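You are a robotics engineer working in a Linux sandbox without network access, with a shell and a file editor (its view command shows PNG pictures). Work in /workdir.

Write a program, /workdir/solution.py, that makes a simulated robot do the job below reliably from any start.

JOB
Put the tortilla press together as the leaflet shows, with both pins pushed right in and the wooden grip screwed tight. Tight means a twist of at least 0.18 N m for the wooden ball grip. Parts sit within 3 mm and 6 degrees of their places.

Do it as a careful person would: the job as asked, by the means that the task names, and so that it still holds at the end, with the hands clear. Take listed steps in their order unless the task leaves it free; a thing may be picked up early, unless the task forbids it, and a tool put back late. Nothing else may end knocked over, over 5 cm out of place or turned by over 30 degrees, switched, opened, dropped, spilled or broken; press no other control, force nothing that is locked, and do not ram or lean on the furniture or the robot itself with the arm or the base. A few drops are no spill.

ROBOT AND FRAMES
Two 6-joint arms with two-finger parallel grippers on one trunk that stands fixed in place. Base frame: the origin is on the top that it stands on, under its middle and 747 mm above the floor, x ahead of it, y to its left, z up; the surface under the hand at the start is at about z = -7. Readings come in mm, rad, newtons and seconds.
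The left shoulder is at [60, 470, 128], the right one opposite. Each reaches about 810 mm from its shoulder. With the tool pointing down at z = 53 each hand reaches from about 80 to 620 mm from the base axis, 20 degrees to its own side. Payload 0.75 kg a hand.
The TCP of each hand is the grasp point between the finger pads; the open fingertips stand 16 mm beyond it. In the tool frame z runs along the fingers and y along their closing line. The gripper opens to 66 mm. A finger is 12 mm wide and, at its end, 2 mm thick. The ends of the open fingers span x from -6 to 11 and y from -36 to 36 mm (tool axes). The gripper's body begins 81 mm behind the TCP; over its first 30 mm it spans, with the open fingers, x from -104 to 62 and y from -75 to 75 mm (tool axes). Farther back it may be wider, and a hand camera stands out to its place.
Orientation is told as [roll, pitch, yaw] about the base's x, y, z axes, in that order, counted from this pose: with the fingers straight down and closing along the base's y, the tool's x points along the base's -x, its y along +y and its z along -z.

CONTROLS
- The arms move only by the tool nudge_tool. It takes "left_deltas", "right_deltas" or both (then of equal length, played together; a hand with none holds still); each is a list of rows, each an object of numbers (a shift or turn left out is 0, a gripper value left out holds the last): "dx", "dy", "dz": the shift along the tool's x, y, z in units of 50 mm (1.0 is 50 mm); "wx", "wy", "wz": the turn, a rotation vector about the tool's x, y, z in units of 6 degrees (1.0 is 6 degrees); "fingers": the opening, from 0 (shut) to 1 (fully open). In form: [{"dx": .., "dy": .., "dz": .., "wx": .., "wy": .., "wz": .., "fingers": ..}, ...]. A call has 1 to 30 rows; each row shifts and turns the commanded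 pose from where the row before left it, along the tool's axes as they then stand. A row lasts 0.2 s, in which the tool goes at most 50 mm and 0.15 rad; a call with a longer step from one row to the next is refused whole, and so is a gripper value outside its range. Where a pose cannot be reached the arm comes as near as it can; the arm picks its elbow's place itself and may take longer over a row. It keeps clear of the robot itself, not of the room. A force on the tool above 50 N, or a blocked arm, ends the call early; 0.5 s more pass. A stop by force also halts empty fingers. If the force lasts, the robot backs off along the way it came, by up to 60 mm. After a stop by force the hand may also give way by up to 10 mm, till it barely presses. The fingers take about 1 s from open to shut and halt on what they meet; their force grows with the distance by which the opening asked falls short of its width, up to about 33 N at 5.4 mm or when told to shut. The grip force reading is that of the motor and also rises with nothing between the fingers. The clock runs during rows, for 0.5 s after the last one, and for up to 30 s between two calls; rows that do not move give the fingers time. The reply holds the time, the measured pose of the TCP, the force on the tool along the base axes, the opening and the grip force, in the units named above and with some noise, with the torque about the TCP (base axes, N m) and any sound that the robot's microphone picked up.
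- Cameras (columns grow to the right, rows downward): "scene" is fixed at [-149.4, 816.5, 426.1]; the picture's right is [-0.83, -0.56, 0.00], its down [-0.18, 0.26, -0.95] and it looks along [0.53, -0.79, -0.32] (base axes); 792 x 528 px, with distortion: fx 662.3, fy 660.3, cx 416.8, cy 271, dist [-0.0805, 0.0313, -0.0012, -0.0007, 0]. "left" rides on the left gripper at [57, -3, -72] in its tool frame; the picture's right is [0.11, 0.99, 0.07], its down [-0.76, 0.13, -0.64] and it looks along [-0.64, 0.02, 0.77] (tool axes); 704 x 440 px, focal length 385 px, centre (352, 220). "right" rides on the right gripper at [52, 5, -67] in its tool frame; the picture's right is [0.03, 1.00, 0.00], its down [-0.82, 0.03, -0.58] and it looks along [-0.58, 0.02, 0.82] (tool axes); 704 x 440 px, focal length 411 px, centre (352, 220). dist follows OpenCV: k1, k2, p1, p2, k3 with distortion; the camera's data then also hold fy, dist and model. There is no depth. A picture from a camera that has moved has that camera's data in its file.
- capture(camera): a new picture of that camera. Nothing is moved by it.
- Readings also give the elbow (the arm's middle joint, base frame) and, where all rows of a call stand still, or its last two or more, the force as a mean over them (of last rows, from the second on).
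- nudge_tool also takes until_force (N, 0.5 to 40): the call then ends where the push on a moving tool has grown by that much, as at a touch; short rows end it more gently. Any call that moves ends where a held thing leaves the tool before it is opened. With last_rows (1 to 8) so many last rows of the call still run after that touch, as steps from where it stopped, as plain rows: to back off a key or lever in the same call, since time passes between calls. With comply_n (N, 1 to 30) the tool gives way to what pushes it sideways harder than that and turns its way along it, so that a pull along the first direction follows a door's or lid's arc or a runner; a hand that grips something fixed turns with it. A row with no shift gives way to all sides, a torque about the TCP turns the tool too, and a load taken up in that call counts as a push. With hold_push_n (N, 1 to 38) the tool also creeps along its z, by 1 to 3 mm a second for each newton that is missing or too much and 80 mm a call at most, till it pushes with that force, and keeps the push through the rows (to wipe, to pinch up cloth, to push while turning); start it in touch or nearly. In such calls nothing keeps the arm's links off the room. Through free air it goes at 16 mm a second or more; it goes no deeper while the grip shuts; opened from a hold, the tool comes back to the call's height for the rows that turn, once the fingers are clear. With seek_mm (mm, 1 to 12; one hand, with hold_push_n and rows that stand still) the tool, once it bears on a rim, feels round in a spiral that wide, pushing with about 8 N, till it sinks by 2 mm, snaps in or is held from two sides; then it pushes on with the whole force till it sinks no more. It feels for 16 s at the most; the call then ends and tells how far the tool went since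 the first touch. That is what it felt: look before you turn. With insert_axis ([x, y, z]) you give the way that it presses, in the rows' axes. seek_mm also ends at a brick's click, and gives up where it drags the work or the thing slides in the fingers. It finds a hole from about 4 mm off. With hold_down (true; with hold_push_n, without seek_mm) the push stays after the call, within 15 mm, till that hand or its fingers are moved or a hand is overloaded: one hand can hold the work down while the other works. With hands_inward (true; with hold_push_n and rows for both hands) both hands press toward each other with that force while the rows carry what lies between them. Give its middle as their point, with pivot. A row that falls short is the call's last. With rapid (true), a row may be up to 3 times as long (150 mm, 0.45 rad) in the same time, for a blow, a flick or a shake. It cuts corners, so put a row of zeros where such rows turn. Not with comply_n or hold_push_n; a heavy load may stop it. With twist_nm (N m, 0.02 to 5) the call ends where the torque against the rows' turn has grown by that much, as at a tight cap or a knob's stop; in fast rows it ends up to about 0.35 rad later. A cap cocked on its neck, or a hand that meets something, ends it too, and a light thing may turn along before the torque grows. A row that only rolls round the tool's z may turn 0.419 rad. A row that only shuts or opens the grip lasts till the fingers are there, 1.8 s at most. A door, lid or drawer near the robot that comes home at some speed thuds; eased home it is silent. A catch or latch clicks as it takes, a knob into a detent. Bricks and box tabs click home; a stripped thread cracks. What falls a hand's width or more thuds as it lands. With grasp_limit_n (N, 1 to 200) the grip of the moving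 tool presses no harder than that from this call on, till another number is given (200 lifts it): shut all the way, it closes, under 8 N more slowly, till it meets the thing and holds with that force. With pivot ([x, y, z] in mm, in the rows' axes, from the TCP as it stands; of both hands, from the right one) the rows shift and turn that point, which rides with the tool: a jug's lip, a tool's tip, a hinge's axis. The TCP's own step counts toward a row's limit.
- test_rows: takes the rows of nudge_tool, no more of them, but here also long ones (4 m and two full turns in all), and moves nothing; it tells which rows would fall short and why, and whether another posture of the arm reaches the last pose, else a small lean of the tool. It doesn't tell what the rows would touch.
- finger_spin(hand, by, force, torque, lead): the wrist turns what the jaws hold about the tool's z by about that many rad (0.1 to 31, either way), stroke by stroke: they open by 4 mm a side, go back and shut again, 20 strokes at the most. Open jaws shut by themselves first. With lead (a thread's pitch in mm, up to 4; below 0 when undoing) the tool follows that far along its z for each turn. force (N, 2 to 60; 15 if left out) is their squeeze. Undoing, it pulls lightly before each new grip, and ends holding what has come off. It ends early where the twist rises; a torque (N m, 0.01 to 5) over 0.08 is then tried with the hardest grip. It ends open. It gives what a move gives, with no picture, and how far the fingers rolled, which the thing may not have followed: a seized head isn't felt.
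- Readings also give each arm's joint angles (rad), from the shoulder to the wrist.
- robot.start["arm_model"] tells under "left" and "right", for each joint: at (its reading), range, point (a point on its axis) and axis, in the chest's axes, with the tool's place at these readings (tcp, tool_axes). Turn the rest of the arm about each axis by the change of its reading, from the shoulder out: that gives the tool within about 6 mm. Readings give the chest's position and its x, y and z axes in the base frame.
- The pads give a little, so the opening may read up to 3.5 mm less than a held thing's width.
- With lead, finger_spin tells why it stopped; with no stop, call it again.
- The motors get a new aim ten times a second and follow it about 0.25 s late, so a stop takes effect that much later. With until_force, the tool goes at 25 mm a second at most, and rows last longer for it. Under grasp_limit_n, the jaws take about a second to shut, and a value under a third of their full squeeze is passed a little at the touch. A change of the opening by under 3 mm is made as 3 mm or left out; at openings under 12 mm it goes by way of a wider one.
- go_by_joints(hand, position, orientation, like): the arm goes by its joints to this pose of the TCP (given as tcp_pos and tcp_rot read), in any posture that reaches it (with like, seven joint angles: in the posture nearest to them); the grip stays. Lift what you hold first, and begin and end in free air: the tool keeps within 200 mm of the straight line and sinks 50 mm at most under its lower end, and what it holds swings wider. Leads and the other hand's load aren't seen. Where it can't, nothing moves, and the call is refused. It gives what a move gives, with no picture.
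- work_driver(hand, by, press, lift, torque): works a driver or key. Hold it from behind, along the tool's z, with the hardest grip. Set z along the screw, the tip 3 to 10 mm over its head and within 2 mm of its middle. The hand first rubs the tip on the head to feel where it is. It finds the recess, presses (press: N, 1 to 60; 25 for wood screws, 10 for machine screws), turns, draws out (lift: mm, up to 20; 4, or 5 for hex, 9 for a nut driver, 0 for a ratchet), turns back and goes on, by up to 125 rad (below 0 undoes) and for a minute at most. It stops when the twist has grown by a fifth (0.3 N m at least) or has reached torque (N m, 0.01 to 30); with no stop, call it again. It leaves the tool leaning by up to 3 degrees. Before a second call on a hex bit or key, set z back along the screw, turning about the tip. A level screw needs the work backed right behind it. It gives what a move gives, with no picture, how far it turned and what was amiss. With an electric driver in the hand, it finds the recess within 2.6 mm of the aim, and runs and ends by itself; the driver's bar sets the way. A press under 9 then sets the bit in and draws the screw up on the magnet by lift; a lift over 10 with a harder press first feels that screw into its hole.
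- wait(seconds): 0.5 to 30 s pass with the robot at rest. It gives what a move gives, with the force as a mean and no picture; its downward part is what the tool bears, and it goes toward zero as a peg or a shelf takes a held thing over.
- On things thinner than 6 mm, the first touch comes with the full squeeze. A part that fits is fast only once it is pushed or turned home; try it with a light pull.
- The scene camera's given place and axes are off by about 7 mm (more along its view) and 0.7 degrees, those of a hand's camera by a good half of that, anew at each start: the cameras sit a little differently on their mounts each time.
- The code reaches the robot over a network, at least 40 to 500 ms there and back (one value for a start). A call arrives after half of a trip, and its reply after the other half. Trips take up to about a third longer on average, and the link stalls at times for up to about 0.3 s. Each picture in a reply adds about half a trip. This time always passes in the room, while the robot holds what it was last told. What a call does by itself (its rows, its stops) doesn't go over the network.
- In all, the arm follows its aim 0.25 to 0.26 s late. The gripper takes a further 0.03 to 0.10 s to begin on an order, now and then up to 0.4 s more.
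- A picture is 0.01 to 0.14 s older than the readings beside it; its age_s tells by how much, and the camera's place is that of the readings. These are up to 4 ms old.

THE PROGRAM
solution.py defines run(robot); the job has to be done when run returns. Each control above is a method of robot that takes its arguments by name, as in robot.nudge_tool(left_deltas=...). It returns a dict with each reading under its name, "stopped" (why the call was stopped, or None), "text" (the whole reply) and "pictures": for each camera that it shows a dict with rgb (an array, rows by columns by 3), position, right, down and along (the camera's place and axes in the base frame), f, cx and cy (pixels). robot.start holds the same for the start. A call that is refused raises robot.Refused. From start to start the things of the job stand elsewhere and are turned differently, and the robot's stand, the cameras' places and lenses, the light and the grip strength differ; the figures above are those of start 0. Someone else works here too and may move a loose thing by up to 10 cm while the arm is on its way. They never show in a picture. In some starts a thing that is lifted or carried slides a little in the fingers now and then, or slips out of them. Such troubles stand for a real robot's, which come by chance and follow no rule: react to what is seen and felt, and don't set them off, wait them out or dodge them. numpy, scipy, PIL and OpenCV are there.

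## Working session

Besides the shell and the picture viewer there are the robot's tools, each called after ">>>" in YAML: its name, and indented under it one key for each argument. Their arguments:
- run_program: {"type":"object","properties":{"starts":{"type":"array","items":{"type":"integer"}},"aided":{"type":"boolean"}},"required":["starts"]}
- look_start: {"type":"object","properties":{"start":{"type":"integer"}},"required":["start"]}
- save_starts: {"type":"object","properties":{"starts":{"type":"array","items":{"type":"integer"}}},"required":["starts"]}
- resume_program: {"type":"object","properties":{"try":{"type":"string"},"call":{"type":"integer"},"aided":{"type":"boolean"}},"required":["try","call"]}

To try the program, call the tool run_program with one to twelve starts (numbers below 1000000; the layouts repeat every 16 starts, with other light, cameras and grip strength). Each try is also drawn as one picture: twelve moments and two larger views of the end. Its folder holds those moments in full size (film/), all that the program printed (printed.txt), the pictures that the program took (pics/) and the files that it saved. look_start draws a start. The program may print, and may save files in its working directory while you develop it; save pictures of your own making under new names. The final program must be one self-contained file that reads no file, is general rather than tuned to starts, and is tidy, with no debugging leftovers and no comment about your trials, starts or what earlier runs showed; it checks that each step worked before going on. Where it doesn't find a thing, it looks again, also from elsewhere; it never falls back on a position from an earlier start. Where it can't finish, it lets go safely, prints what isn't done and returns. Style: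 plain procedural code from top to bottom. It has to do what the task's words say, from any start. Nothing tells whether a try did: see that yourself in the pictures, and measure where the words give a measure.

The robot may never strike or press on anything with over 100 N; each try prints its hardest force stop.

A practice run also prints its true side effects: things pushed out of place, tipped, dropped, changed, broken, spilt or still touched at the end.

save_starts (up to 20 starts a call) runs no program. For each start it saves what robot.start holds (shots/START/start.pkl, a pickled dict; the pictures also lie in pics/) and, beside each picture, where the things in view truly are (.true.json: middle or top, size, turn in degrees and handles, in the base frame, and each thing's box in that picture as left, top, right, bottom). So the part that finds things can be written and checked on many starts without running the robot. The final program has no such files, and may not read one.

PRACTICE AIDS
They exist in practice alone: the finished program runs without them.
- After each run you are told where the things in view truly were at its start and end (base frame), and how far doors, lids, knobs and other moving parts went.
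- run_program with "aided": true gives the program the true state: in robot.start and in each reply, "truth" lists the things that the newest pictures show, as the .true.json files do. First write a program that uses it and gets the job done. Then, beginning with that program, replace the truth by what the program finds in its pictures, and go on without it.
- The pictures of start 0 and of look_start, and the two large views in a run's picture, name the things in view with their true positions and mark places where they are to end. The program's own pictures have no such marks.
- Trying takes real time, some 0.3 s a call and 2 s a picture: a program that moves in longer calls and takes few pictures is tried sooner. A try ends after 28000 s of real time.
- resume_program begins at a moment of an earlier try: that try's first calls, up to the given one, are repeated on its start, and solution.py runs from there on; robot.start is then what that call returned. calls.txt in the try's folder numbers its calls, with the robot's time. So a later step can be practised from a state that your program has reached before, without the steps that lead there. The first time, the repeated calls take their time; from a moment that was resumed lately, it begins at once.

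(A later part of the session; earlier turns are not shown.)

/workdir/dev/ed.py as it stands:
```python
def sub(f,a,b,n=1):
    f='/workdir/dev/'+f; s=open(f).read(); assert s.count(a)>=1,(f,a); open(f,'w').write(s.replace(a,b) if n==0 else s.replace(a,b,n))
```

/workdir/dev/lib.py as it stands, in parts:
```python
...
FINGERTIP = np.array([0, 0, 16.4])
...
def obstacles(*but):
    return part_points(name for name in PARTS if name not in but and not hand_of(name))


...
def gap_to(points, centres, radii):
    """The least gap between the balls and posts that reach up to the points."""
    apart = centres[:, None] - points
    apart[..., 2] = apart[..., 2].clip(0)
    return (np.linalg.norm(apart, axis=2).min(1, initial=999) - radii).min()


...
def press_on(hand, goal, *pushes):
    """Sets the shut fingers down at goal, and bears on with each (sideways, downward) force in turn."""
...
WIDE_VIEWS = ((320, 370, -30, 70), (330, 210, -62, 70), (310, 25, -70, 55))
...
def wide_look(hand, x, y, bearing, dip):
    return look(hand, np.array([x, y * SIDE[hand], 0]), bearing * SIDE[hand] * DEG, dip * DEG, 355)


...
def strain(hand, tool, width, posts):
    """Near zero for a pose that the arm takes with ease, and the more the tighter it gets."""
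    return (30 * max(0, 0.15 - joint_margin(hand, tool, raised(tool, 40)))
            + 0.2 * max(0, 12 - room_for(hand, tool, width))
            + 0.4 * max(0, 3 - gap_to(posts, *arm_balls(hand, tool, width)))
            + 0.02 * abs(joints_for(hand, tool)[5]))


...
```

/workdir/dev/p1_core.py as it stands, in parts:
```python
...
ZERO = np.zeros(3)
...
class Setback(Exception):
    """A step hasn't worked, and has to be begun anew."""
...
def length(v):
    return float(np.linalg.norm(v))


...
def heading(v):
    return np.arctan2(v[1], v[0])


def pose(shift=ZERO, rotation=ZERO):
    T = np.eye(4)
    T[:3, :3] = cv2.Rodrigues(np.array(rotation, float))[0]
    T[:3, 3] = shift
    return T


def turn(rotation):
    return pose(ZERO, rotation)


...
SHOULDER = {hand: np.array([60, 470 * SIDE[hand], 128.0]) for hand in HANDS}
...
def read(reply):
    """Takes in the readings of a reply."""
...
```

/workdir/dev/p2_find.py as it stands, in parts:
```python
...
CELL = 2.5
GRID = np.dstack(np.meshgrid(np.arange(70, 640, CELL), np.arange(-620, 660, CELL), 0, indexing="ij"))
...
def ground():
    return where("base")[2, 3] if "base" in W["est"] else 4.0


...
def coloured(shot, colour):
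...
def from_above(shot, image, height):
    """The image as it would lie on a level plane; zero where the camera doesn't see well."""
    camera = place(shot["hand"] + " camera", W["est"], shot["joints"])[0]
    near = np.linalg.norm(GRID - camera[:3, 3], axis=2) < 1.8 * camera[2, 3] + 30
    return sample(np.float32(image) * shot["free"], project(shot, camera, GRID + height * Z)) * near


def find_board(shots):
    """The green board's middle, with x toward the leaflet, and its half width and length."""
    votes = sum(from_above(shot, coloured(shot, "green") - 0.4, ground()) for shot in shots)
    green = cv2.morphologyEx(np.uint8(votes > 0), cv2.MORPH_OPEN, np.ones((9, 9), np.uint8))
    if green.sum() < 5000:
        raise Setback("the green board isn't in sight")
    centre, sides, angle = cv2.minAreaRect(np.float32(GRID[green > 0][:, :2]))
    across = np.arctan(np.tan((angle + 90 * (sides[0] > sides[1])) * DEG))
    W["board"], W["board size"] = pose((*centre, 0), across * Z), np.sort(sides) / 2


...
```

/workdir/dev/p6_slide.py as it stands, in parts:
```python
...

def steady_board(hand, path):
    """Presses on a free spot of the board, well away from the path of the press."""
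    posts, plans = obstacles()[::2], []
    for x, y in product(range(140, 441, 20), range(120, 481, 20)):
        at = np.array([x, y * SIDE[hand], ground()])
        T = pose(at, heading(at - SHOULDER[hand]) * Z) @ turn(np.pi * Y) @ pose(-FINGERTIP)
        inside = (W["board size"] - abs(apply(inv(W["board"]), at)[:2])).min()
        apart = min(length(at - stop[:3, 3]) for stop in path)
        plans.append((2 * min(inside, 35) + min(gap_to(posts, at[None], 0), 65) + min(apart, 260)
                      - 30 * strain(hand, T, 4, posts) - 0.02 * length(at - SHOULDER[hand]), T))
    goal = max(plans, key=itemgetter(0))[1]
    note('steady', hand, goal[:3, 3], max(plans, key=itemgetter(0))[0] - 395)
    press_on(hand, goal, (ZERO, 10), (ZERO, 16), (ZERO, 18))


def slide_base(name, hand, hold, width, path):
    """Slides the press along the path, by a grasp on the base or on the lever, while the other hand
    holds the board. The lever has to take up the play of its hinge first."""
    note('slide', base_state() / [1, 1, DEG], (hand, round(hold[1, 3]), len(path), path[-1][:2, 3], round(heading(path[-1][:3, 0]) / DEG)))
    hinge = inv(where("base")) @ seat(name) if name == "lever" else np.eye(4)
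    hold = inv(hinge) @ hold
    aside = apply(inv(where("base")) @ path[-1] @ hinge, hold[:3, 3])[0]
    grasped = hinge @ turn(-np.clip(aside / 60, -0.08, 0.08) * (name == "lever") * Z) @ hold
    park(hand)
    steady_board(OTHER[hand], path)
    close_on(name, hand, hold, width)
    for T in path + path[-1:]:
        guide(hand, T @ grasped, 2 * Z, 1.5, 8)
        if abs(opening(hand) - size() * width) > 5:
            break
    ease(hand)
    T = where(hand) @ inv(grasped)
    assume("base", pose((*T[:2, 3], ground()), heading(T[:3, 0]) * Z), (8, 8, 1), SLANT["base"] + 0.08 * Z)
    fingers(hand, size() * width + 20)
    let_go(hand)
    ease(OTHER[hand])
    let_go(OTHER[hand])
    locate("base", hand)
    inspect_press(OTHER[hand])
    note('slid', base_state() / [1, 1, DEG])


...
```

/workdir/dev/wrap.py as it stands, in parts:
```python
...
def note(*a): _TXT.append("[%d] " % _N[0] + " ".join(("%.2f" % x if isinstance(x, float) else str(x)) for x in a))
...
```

```bash
cd /workdir/dev; cat p7_pins.py p8_grip.py p9_run.py; cat o_st.py o_gr.py; cat build.py
```

```text
# ---------------------------------------------------------------- the pins

HOLD_DOWN_SPOTS = ((-35, 44), (-45, 38), (-52, 14), (-52, -14))  # between the plate's ribs, y toward the hinge


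def pin_pose(name, out, roll=0):
    """A pin on its hinge's axis, that far short of being right in."""
    return seat(name) @ pose(-out * X, roll * DEG * X)


def feed(name, depth, aim):
    """Feeds the held pin's tip along a line to that depth. It never draws back to correct the
    aim, since the joints lose their way when they turn back."""
    for _ in range(10):
        x, y, z = miss(name) + shaft() * X - aim
        if x > depth or force(hand_of(name)) @ seat(name)[:3, 0] < -15:
            return
        step = 2.5 if not -5 < x < 0 or max(abs(y), abs(z)) < 0.8 else max(0, -z)
        settle(name, pin_pose(name, shaft() - x - step) @ pose(aim), size() * PIN_TIP, (0.5, 0.7, 0.7), 1)


def enter_hinge(name, roll):
    """Aims the held pin's tip at the hole, and a little around it if it meets the rim."""
    bring(name, pose((-shaft() - 20, 0, 3), roll * DEG * X))
    for y, z in ((0, 0.4), (0, 1.3), (0, -0.6), (-0.8, 0.4), (0.8, 0.4), (0, 2.2), (0, 0.4), (0, -1.5)):
        move(name, pin_pose(name, shaft() + 15, roll), 5)
        feed(name, -7.5, (0, y, z))
        watch(name, 0.4, 0.08)
        feed(name, 3.5, (0, y, z))
        seen = watch(name, 1.2, 0.04)
        note('entered', miss(name) + shaft() * X)
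        if seen and engaged(name, 2.5):
            return
    raise Setback(f"the {name} doesn't find its hole")


def watch_in_bore(name):
    """Measures the press and the held pin, knowing that the pin's shaft runs through the near ear."""
    shot = snap(hand_of(name))
    seen = see_again("base", [shot], (1.5, 1.5, 0), 0.013)
    loosen_in_hand(name, 1.5, 0.04)
    if miss(name)[0] + shaft() > 5:
        (pin, pin_basis), (base, base_basis) = (place(part, W["est"], W["joints"]) for part in (name, "base"))
        mouth = spot("base", HINGE[name] + EAR_FACE * X)
        pairs = list(product((apply(pin, apply(inv(pin), mouth) * X), spot(name, PIN_TIP)), base[:3, 1:3].T))
        jacobian = np.array([[*d, *np.cross(p, d)] for p, d in pairs]) @ (pin_basis - base_basis)
        change, W["cov"] = weigh(jacobian, np.array([(mouth - p) @ d for p, d in pairs]), 1 / 0.5 ** 2)
        W["est"] = corrected(W["est"], change)
    return see_held(name, [shot]) and seen


def hold_down(name):
    """Presses on the plate with the free hand, as near to the pin's hinge as there is room: first
    toward the plate's stop, then down and against the pin."""
    hand, plans = OTHER[hand_of(name)], []
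    nearer = pose(miss(name)[0] * seat(name)[:3, 0])
    for (x, y), swing, pitch in product(HOLD_DOWN_SPOTS, range(-50, 51, 10), (35, 42)):
        at = spot("base", (x, y * np.sign(HINGE[name][1]), 30))
        T = (pose(at, (heading(at - SHOULDER[hand]) + swing * DEG) * Z)
             @ turn((180 - pitch) * DEG * Y) @ pose(-FINGERTIP))
        plans.append((min(100 * joint_margin(hand, T), 15) + 0.15 * y - 0.01 * abs(swing)
                      + min(room_for(hand, T, 0), room_for(hand, nearer @ T, 0), 12), T))
    goal = max(plans, key=itemgetter(0))[1]
    note('hold down', apply(inv(where("base")) @ goal, FINGERTIP), round(room_for(hand, nearer @ goal, 0)))
    x, y = where("base")[:3, :2].T
    press_on(hand, goal, (3 * y, 18), (x, 30), (4 * x, 38))


def push_home(name, roll):
    """Pushes the pin on until its head meets the ear. If it sits so tight that it takes the press
    along, the other hand holds the press. If it sticks half way, it is drawn out again.
    The soft arm sinks as it falls behind its command, so it is lifted by as much."""
    hand, helped, stalls, lag = hand_of(name), False, 0, 0
    stood = base_state()
    for _ in range(50):
        before = -miss(name)[0]
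        step = min(before + 3, 4 if stalls or before > shaft() - 18 else 6.5)
        guide(name, pin_pose(name, before - step, roll), 1.2 * (Y + Z), 0.6 * lag, 3)
        seen = watch_in_bore(name)
        out, push = -miss(name)[0], -force(hand) @ seat(name)[:3, 0]
        lag = np.clip(step - before + out, 0, 4)
        stalls = stalls + 1 if before - out < 1 or not seen else 0
        note('  push', miss(name), round(push), base_state() / [1, 1, DEG])
        moved = base_state() - stood
        dragged = abs(wrap(moved[2])) > 2 * DEG or length(moved[:2]) > 6
        stuck = push > 40 or stalls > 8 or (helped and dragged and stalls > 2)
        if (seen and out < 1.6 and stalls + (before < 0.5) > helped) or stuck or abs(miss(name)[1]) > 4:
            break
        if not helped and out > 1.6 and (stalls > 1 or dragged):
            hold_down(name)
            watch_in_bore(name)
            helped, stalls, stood = True, 0, base_state()
    home = engaged(name) and out < 10
    ease(hand)
    for _ in range(0 if home else 5):
        if -miss(name)[0] < shaft() + 3:
            move(name, pin_pose(name, 20 - miss(name)[0], roll), 4)
            watch(name, 3, 0.06)
    if helped:
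        ease(OTHER[hand])
    for arm in [hand] * bool(home) + [OTHER[hand]] * helped:
        let_go(arm)
    return home


def check_pin(name):
    """Looks from above whether the pin's head is against the ear."""
    assume(name, inv(where("base")) @ seat(name), (3, 0.3, 0.3), 0.01, "base")
    hand = taker(name)
    park(OTHER[hand])
    loosen("base", (2, 2, 0), 0.02 * Z)
    for swing in (35, -35):
        target = spot(name, 15 * X)
        shot = look(hand, target, heading(target - SHOULDER[hand]) + swing * DEG, 62 * DEG, 185)
        if see(shot, "base") and see(shot, name):
            note('checked', name, miss(name))
            if -1.6 < miss(name)[0] < 3:
                return
    W["fitted"].discard(name)
    raise Setback(f"the {name} isn't right in")


def set_pin(name):
    hand = take(name)
    roll = min((0, 15, -15, 30, -30), key=lambda roll: abs(roll) / 40 + strain(
        hand, tool_for(name, pin_pose(name, 0, roll)), 17, obstacles(*PARTS)))
    if not engaged(name):
        enter_hinge(name, roll)
    if not push_home(name, roll):
        if not engaged(name) and on_top(name):
            W["fitted"].remove(STEPS[STEPS.index(name) - 1])
        raise Setback(f"the {name} doesn't go through its hinge")
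    check_pin(name)
# ---------------------------------------------------------------- the grip

STROKE_END = 2.3  # how far the wrist rolls to either side
TIGHT = 0.18  # N m


def lower_on_stud():
    hand, top = hand_of("grip"), size() * (STUD_TOP[2] - BOSS_TOP)
    roll = joints_for(hand, tool_for("grip", seat("grip")))[5]
    bring("grip", pose((top + 12) * Z, roll * Z))
    for _ in range(6):
        move("grip", raised(seat("grip"), top + 6), 5)
        settle("grip", raised(seat("grip"), top + 4), ZERO, (1.5, 1.5, 2), 6)
        watch("grip", both=True)
        settle("grip", raised(seat("grip"), top + 2), ZERO, (0.7, 0.7, 1.5))
        for height in (top - 2, top - 5, top - 8):
            settle("grip", raised(seat("grip"), height), ZERO, (0.8, 0.8, 1.2), 2)
        seen = watch("grip", 0.8, 0.04, True)
        note('on stud', miss("grip"), where("grip")[:2, 2] / DEG, W["est"]["grip"][:3, 3])
        if seen and engaged("grip", 3):
            return
    raise Setback("the grip doesn't go on the stud")


def roll_wrist(hand, by, step=0.4, **options):
    count = max(1, int(np.ceil(abs(by) / step)))
    W["aim"][hand] = W["aim"][hand] + by * np.r_[ZERO, Z]
    return nudge(hand, [{"wz": float(by / count / (6 * DEG))}] * count, **options)


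def twist(hand):
    """The greatest torque against the wrist as it rolls on a little."""
    torque = 0
    for _ in range(6):
        roll_wrist(hand, 0.02)
        torque = max(torque, -where(hand)[:3, 2] @ W["reply"][hand + "_ft_torque"])
        if torque > 2.3 * TIGHT:
            break
    return torque


def tighten(hand, idle):
    """Squeezes harder by steps until the twist is well over the mark. The pads slip before the
    thread can come to harm."""
    for squeeze in (17, 24, 200, 200):
        fingers(hand, 0, grasp_limit_n=squeeze)
        torque = twist(hand) - idle
        note('twist', squeeze, round(torque, 2), round(idle, 2))
        if torque > 1.6 * TIGHT or (squeeze > 17 and torque < 0.3 * TIGHT):
            break
    return torque


def grip_on_stud(hand):
    """Measures how far down the grip has come, with the fingers open round it."""
    loosen("grip", (0.4, 0.4, 1.5), 0.02)
    loosen("lever", 0.3, (0.003, 0, 0.015))
    loosen("base", (1, 1, 0), 0.01 * Z)
    for eye in (OTHER[hand], hand):
        shot = snap(eye)
        if [see(shot, part) for part in ("base", "lever", "grip")][-1]:
            return engaged("grip")
    return False


def screw_tight():
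    """Turns the grip down stroke by stroke, with a light squeeze, and then tightens it."""
    hand, idle, torque = hand_of("grip"), None, 0
    fingers(hand, 0, grasp_limit_n=12)
    del W["held"][hand]
    attach("grip", "lever")
    for _ in range(14):
        free = roll_wrist(hand, STROKE_END - W["joints"][hand][5], 0.2, twist_nm=0.1)
        if idle is not None and (not free or miss("grip")[2] < 0.5):
            torque = tighten(hand, idle)
        fingers(hand, 52)
        roll_wrist(hand, -STROKE_END - 0.4 - W["joints"][hand][5])
        if not grip_on_stud(hand):
            break
        note('stroke', free, miss("grip"), base_state() / [1, 1, DEG])
        if torque > 1.25 * TIGHT and miss("grip")[2] < 1.8:
            let_go(hand)
            return
        if idle is None:
            roll_wrist(hand, 0.05)
            idle = twist(hand)
        settle(hand, where("grip") @ pose(30 * size() * Z), ZERO, (1, 1, 2), 6)
        fingers(hand, 0, grasp_limit_n=12)
    raise Setback("the grip doesn't screw tight")


def screw_grip():
    take("grip")
    if not engaged("grip"):
        lower_on_stud()
    mark('on stud')
    screw_tight()
# ---------------------------------------------------------------- the job

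def set_aside(name):
    """Lays a held part back where it came from, or else on a free spot of the board nearby."""
    hand, posts, origin, plans = hand_of(name), obstacles()[::3], W["taken from"], []
    edges, places = size() * SHAPES[name]["edges"][::8, :3], [origin]
    for x, y, yaw, rest in product(range(200, 441, 40), range(0, 481, 40), range(4), RESTS[name]):
        T = resting(name, (x, y * SIDE[hand]), yaw * np.pi / 2, *rest[:2])
        places.append(raised(T, ground() - apply(T, edges)[:, 2].min()))
    for T in places:
        points, tool = apply(T, edges), tool_for(name, T)
        beyond = (abs(apply(inv(W["board"]), points)[:, :2]) + 15 - W["board size"]).max()
        plans.append((max(0, 25 - gap_to(posts * [1, 1, 0], points * [1, 1, 0], 0)) + 0.5 * max(0, beyond)
                      + 10 * strain(hand, tool, 45, posts) + 300 * max(0, 0.8 + tool[2, 2])
                      + 0.02 * length(T[:2, 3] - origin[:2, 3]), T))
    goal = min(plans, key=itemgetter(0))[1]
    travel(name, raised(goal, 16))
    for height in (11, 6, 1):
        settle(name, raised(goal, height), size() * MIDDLE[name], 2, 2)


def clear_hands():
    """Eases both arms, puts down what they still hold, and takes them away from the work."""
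    for hand, (name, width) in list(W["held"].items()):
        if opening(hand) < 0.45 * width or engaged(name):
            let_go(hand)
    for hand in sorted(HANDS, key=lambda hand: hand in W["held"]):
        ease(hand)
        if hand in W["held"]:
            set_aside(W["held"][hand][0])
        elif opening(hand) > 8:
            fingers(hand, opening(hand) + 8)
        if where(hand)[2, 3] < ground() + 130:
            let_go(hand)
        park(hand)


def next_step():
    """Does the first step that is still to do. True when none is left and the pins are still in."""
    name = next((name for name in STEPS if name not in W["fitted"]), None)
    if name is None:
        for _ in range(4):
            inspect_press("right")
            if not any(straighten(part) for part in EYE):
                break
        for pin in PINS:
            check_pin(pin)
        return True
    if name == "grip":
        inspect_press(worker(name))
    locate(name, taker(name))
    if make_room(name):
        locate(name, taker(name))
    if name in EYE:
        lay(name)
    elif name in PINS:
        set_pin(name)
    else:
        screw_grip()
    W["fitted"].add(name)
    mark(name)
    return False


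def run(robot):
    begin(robot)
    done = False
    for attempt in range(ATTEMPTS + 2):
        try:
            if attempt:
                clear_hands()
            if attempt >= ATTEMPTS:
                break
            if "board" not in W:
                survey()
            elif not done:
                inspect_press(HANDS[attempt % 2])
            mark('base known')
            while not done:
                done = next_step()
            for hand in HANDS:
                park(hand)
            print("The tortilla press is put together.")
            return
        except (Setback, robot.Refused) as trouble:
            print(f"Setback: {trouble}.")
            mark('setback')
    print("Not fitted: " + ", ".join(name for name in STEPS if name not in W["fitted"]) + ".")
from rp import *
import re
lib.press_on=lambda h,g,*a:G.append(g)
for run in sorted(sum([glob.glob('/workdir/runs/%s*'%a) for a in sys.argv[1:]],[])):
    if not os.path.exists(run+'/log.pkl'): continue
    L=pickle.load(open(run+'/log.pkl','rb')); m=[d for d in L if d['call']=='mark' and d['tag']=='plate'][0]
    d=[d for d in L if d['call']=='capture' and d['n']<=m['n']][-1]; reshot(d,m['state']); out=''
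    W['joints']={h:joints_for(h,pose((300,400*SIDE[h],170),np.pi*Y)) for h in HANDS}
    for h in HANDS:
        G=[]; steady_board(h,[where('base')]); at=G[0][:3,3]*[1,1,0]
        out+=' | %s in %d free %d true %d'%(at[:2].round(),(W["board size"] - abs(apply(inv(W["board"]), at)[:2])).min(),gap_to(obstacles(),at[None],0),min(length((t['centre']-at)[:2]) for t in L[0]['start']['truth'] if 'pin' in t['name'] or 'grip' in t['name']))
    print(run[-2:],W['board size'].round(),out)
from rp import *
ims=[]
for r in sys.argv[1:]:
    L=load(r); m=[d for d in L if d['call']=='mark'][0]
    shots=[reshot(d,{**m['state'],'joints':d['state']['joints']}) for d in L if d['call']=='capture' and d['n']<=14]
    votes = sum(from_above(shot, coloured(shot, "green") - 0.4, ground()) for shot in shots)
    n=sum(from_above(s,s['free'],ground()) for s in shots)+1e-6
    top=np.dstack([sum(from_above(s,s['rgb'][...,c],ground()) for s in shots)/n for c in (2,1,0)]).clip(0,255).astype(np.uint8)
    find_board(shots); v=np.dstack([np.uint8(votes>0)*200+np.uint8(votes==0)*60]*3)
    c=apply(W['board'],np.array([[1,1,0],[1,-1,0],[-1,-1,0],[-1,1,0]])*[*W['board size'],0]); p=np.int32(((c-GRID[0,0])/CELL)[:,1::-1])
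    cv2.polylines(v,[p],True,(0,0,255)); ims+=[label(top[::-1,::-1].copy(),r),v[::-1,::-1].copy()]; print(r,W['colours'],W['board size'])
sheet(ims,2)
# build.py [final | trial.py [run_dir mark]] -> solution.py
import sys,glob,pickle,base64,zlib
s='\n\n'.join(open(f).read() for f in sorted(glob.glob('/workdir/dev/p[0-9]_*.py')))
import re
if sys.argv[1:]==['final']: s=re.sub(r'(?m)^ *(note|mark)\(.*\n','',s)
else:
    s+=open('/workdir/dev/wrap.py').read()
    open('/workdir/dev/lib.py','w').write(s)
    if len(sys.argv)>2:
        m=[d for d in pickle.load(open(glob.glob('/workdir/runs/'+sys.argv[2]+'*')[0]+'/log.pkl','rb')) if d['call']=='mark' and sys.argv[3] in (d['tag'],str(d['n']))][-1]
        s+='\nBLOB=%r\n_N[0]=%d\n'%(base64.b64encode(zlib.compress(pickle.dumps(m['state']))),m['n']);print('resume at call',m['n'])
    if len(sys.argv)>1: s+=open(sys.argv[1]).read()
open('/workdir/solution.py','w').write(s);compile(s,'s','exec')
```

```bash
cd /workdir/dev; cat > /tmp/e.py <<'EOF'
import sys; sys.path.insert(0,'/workdir/dev')
from ed import sub
s=open('p6_slide.py').read()
a=s.index('def steady_board'); b=s.index('def slide_base')
s=s[:a]+'''def steady_board(hand, path):
    """Presses on a bare spot of the board, well away from the path of the press."""
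    shot = wide_look(hand, *WIDE_VIEWS[0])
    green = np.uint8(from_above(shot, coloured(shot, "green"), ground()) > 0.5)
    bare = CELL * cv2.distanceTransform(cv2.medianBlur(green, 3), cv2.DIST_L2, 5)
    posts, plans = obstacles()[::2], []
    for i, j in 5 * np.argwhere(bare[::5, ::5] > 20):
        at = GRID[i, j] + ground() * Z
        T = pose(at, heading(at - SHOULDER[hand]) * Z) @ turn(np.pi * Y) @ pose(-FINGERTIP)
        apart = min(length(at - stop[:3, 3]) for stop in path)
        plans.append((2 * min(bare[i, j], 40) + min(gap_to(posts, at[None], 0), 65) + min(apart, 260)
                      - 30 * strain(hand, T, 4, posts) - 0.02 * length(at - SHOULDER[hand]), T))
    if not plans:
        raise Setback("there is no bare spot to hold the board at")
    goal = max(plans, key=itemgetter(0))[1]
    note('steady', hand, goal[:3, 3], max(plans, key=itemgetter(0))[0] - 405)
    press_on(hand, goal, (ZERO, 10), (ZERO, 16), (ZERO, 18))


'''+s[b:]
open('p6_slide.py','w').write(s)
sub('p2_find.py','''    if green.sum() < 5000:
        raise Setback("the green board isn't in sight")
    centre, sides, angle = cv2.minAreaRect(np.float32(GRID[green > 0][:, :2]))
''','''    patches = cv2.connectedComponents(green)[1]
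    board = (green > 0) & (np.bincount(patches.ravel())[patches] > 1500)
    if board.sum() < 5000:
        raise Setback("the green board isn't in sight")
    centre, sides, angle = cv2.minAreaRect(np.float32(GRID[board][:, :2]))
''')
EOF
python3 /tmp/e.py; python3 build.py; cat rp.py | head -60; cat wrap.py
```

```text
import os;os.environ["OMP_NUM_THREADS"]=os.environ["OPENBLAS_NUM_THREADS"]="1"
import sys,glob,pickle;sys.path.insert(0,'/workdir/dev')
import lib
from lib import *
from lib import _snap,_see,_cp,_TC,_TN
def load(r): return pickle.load(open(glob.glob('/workdir/runs/%s*'%r)[0]+'/log.pkl','rb'))
class Fake:
    def __init__(s,d): s.d=d
    def capture(s,camera): return {'pictures':{camera:{**s.d['picture'],'rgb':cv2.imdecode(s.d['picture']['rgb'],1)}}}
def reshot(d,state=None):
    W.update(_cp.deepcopy(state or d['state']));W['reply']=d['reply'];W['robot']=Fake(d);W.setdefault('shots',[]);return _snap(d['kw']['camera'])
def overlay(shot,fits,z=1):
    im=cv2.resize(((shot['rgb'][:,:,::-1]/255.)**.6*255).astype(np.uint8),None,fx=z,fy=z,interpolation=cv2.INTER_CUBIC);P=[]
    for name,est,ok in fits:
        e=in_sight(shot,name,est)
        if len(e[0]):
            P=predict(shot,name,est,*e)[0]
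            for u in P: cv2.circle(im,tuple((((u+.5)*z-.5)*8).round().astype(int).tolist()),8,((255,255,0) if name!='base' else (0,255,255)) if ok else (255,0,255),-1,cv2.LINE_AA,3)
    return np.ascontiguousarray(im[::-1,::-1]),((np.array([703,439])-np.median(P,0))*z if len(P) else np.array([352,220])*z)
def sheet(ims,cols,out='/tmp/m.png'):
    while len(ims)%cols: ims.append(ims[0]*0)
    cv2.imwrite(out,np.vstack([np.hstack(ims[i:i+cols]) for i in range(0,len(ims),cols)]))
def label(im,t): cv2.putText(im,t,(3,14),0,.45,(0,0,0),3);cv2.putText(im,t,(3,14),0,.45,(255,255,255),1);return im
if __name__=='__main__':
    # rp.py zoom run:a-b run:n ...   zoom<=1 whole picture; >1 crop round the last fitted part
    z=float(sys.argv[1]);ims=[]
    for a in sys.argv[2:]:
        r,ns=a.split(':');L=load(r)
        for n in ns.split(','):
          n,_,xy=n.partition('@');lo,hi=int(n.split('-')[0]),int(n.split('-')[-1])
          for d in L:
            if d['call']=='capture' and lo<=d['n']<=hi:
                s=reshot(d)
                if d['fits']: W['parent']=d['fits'][-1]['parent']
                im,c=overlay(s,[(f['name'],f['est'],f['ok']) for f in d['fits']],max(z,1))
                if xy: c=np.array(list(map(float,xy.split('x'))))*z
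                im=cv2.resize(im,None,fx=z,fy=z,interpolation=cv2.INTER_AREA) if z<=1 else cv2.getRectSubPix(im,(400,340),tuple(map(float,c)))
                ims.append(label(im,'%s:%d %s '%(r,d['n'],s['hand'][0])+' '.join('%s %.2f'%(f['name'][:3],f['q']) for f in d['fits'])))
    sheet(ims,min(len(ims),max(1,1450//ims[0].shape[1])))
__all__=[k for k in globals() if not k.startswith('__')]


# ================================================================ development wrapper
import pickle as _pk, copy as _cp, traceback as _tb, time as _tm, base64 as _b64, zlib as _zl
np.set_printoptions(precision=1, suppress=True, linewidth=200)
_LOG = []
_N = [0]
def _state():
    return _cp.deepcopy({k: v for k, v in W.items() if k not in ("robot", "reply", "shots")})
class _Spy:
    def __init__(s, r): s.r = r; s.start = r.start; s.Refused = r.Refused; s.truth = r.start.get("truth")
    def __getattr__(s, name):
        def call(**kw):
            r = getattr(s.r, name)(**kw); _N[0] += 1
            d = {k: v for k, v in r.items() if k != "pictures"}
            d.update(call=name, kw=kw, n=_N[0])
            if r.get("truth"): s.truth = r["truth"]
            if name == "capture":
                p = dict(r["pictures"][kw["camera"]]); p["rgb"] = cv2.imencode(".jpg", p["rgb"], [cv2.IMWRITE_JPEG_QUALITY, 98, cv2.IMWRITE_JPEG_SAMPLING_FACTOR, cv2.IMWRITE_JPEG_SAMPLING_FACTOR_444])[1]
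                d.update(picture=p, state=_state(), reply={k: v for k, v in W["reply"].items() if k != "pictures"}, fits=[])
            else:
                ex = [l for l in r["text"].split("\n") if not l.startswith(("left_", "right_", "chest", "t:")) and "allow a turn" not in l and "mean" not in l and not l.startswith("stops so far")]
                if ex: note("!", " | ".join(ex)[:300])
            _LOG.append(d); return r
        return call
_snap, _see = snap, see
def snap(hand):
    s = _snap(hand); s["log"] = _LOG[-1]; return s
def see(shot, name, *a, **k):
    if __import__("sys")._getframe(1).f_code.co_name == "try_pose": return _see(shot, name, *a, **k)
    before = _state(); res = []; global fit; f0 = fit
    def f1(*a, **k): res.append(f0(*a, **k)); return res[-1]
    fit = f1
    try: ok = _see(shot, name, *a, **k)
    finally: fit = f0
    shot["log"]["fits"].append(dict(name=name, q=res[-1][0], ok=ok, before=before, est=_cp.deepcopy(res[-1][1]), parent=dict(W["parent"])))
    if not ok: note("not seen", shot["log"]["n"], name, res[-1][0])
    return ok
_TXT = []
def note(*a): _TXT.append("[%d] " % _N[0] + " ".join(("%.2f" % x if isinstance(x, float) else str(x)) for x in a))
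def mark(tag):
    _LOG.append(dict(call="mark", tag=tag, n=_N[0], state=_state())); note("==", tag, "t=%.0f" % W["reply"]["t"])
def restore(robot, blob):
    W.update(_pk.loads(_zl.decompress(_b64.b64decode(blob)))); W["robot"] = robot; W["reply"] = robot.start; W["shots"] = []
_TN = {"base": "tortilla press base", "plate": "press top plate", "lever": "press lever", "grip": "wooden ball grip", "first pin": "hinge pin", "second pin": "hinge pin"}
_TC = {"base": (0, 0, 31.2), "plate": (0, 13.5, 12.3), "lever": (0, 102.7, 3.7), "grip": (0, 0, 17.8), "first pin": (22.4, 0, 0), "second pin": (22.4, 0, 0)}
def truth(name):
    c = [t for t in (W["robot"].truth or []) if t["name"] == _TN[name]]
    if name in W["est"]: c.sort(key=lambda t: length(t["centre"] - spot(name, _TC[name])))
    return c[0] if c else None
def cheat(name):
    c = [t for t in W["robot"].start["truth"] if t["name"] == _TN[name]]
    if not c: return
    t = c[-1 if name == "second pin" else 0]
    T = pose(t["centre"], (t["yaw"] + (180 if name in PINS else 0)) * DEG * Z) @ turn((np.pi if name == "grip" and t["tilt"] > 90 else 0) * X) @ pose(-np.array(_TC[name]) * size())
    flat = name in ("base", "plate")
    assume(name, T, (8, 8, 5), (0.002, 0.002, 0.05) if flat else (0.05, 0.1, 0.05))
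def tell(*names):
    for n in names:
        t = truth(n); T = where(n)
        print("   ", n, "est", spot(n, _TC[n]), "yaw %.1f" % (heading(T[:3, 0]) / DEG), "true", t and (t["centre"], t["yaw"], t["tilt"]))
_run = globals().get("run")
def run(robot):
    spy = _Spy(robot); t0 = _tm.process_time()
    _LOG.append(dict(call="start", n=0, start={k: (v if k != "pictures" else {c: {a: b for a, b in p.items() if a != "rgb"} for c, p in v.items()}) for k, v in robot.start.items()}))
    try: (globals().get("trial") or _run)(spy)
    except Exception: print(_tb.format_exc()[-1500:])
    finally:
        mark("end"); note("cpu %.0f s" % (_tm.process_time() - t0)); open("notes.txt", "w").write("\n".join(_TXT) + "\n"); _pk.dump(_LOG, open("log.pkl", "wb"))
```

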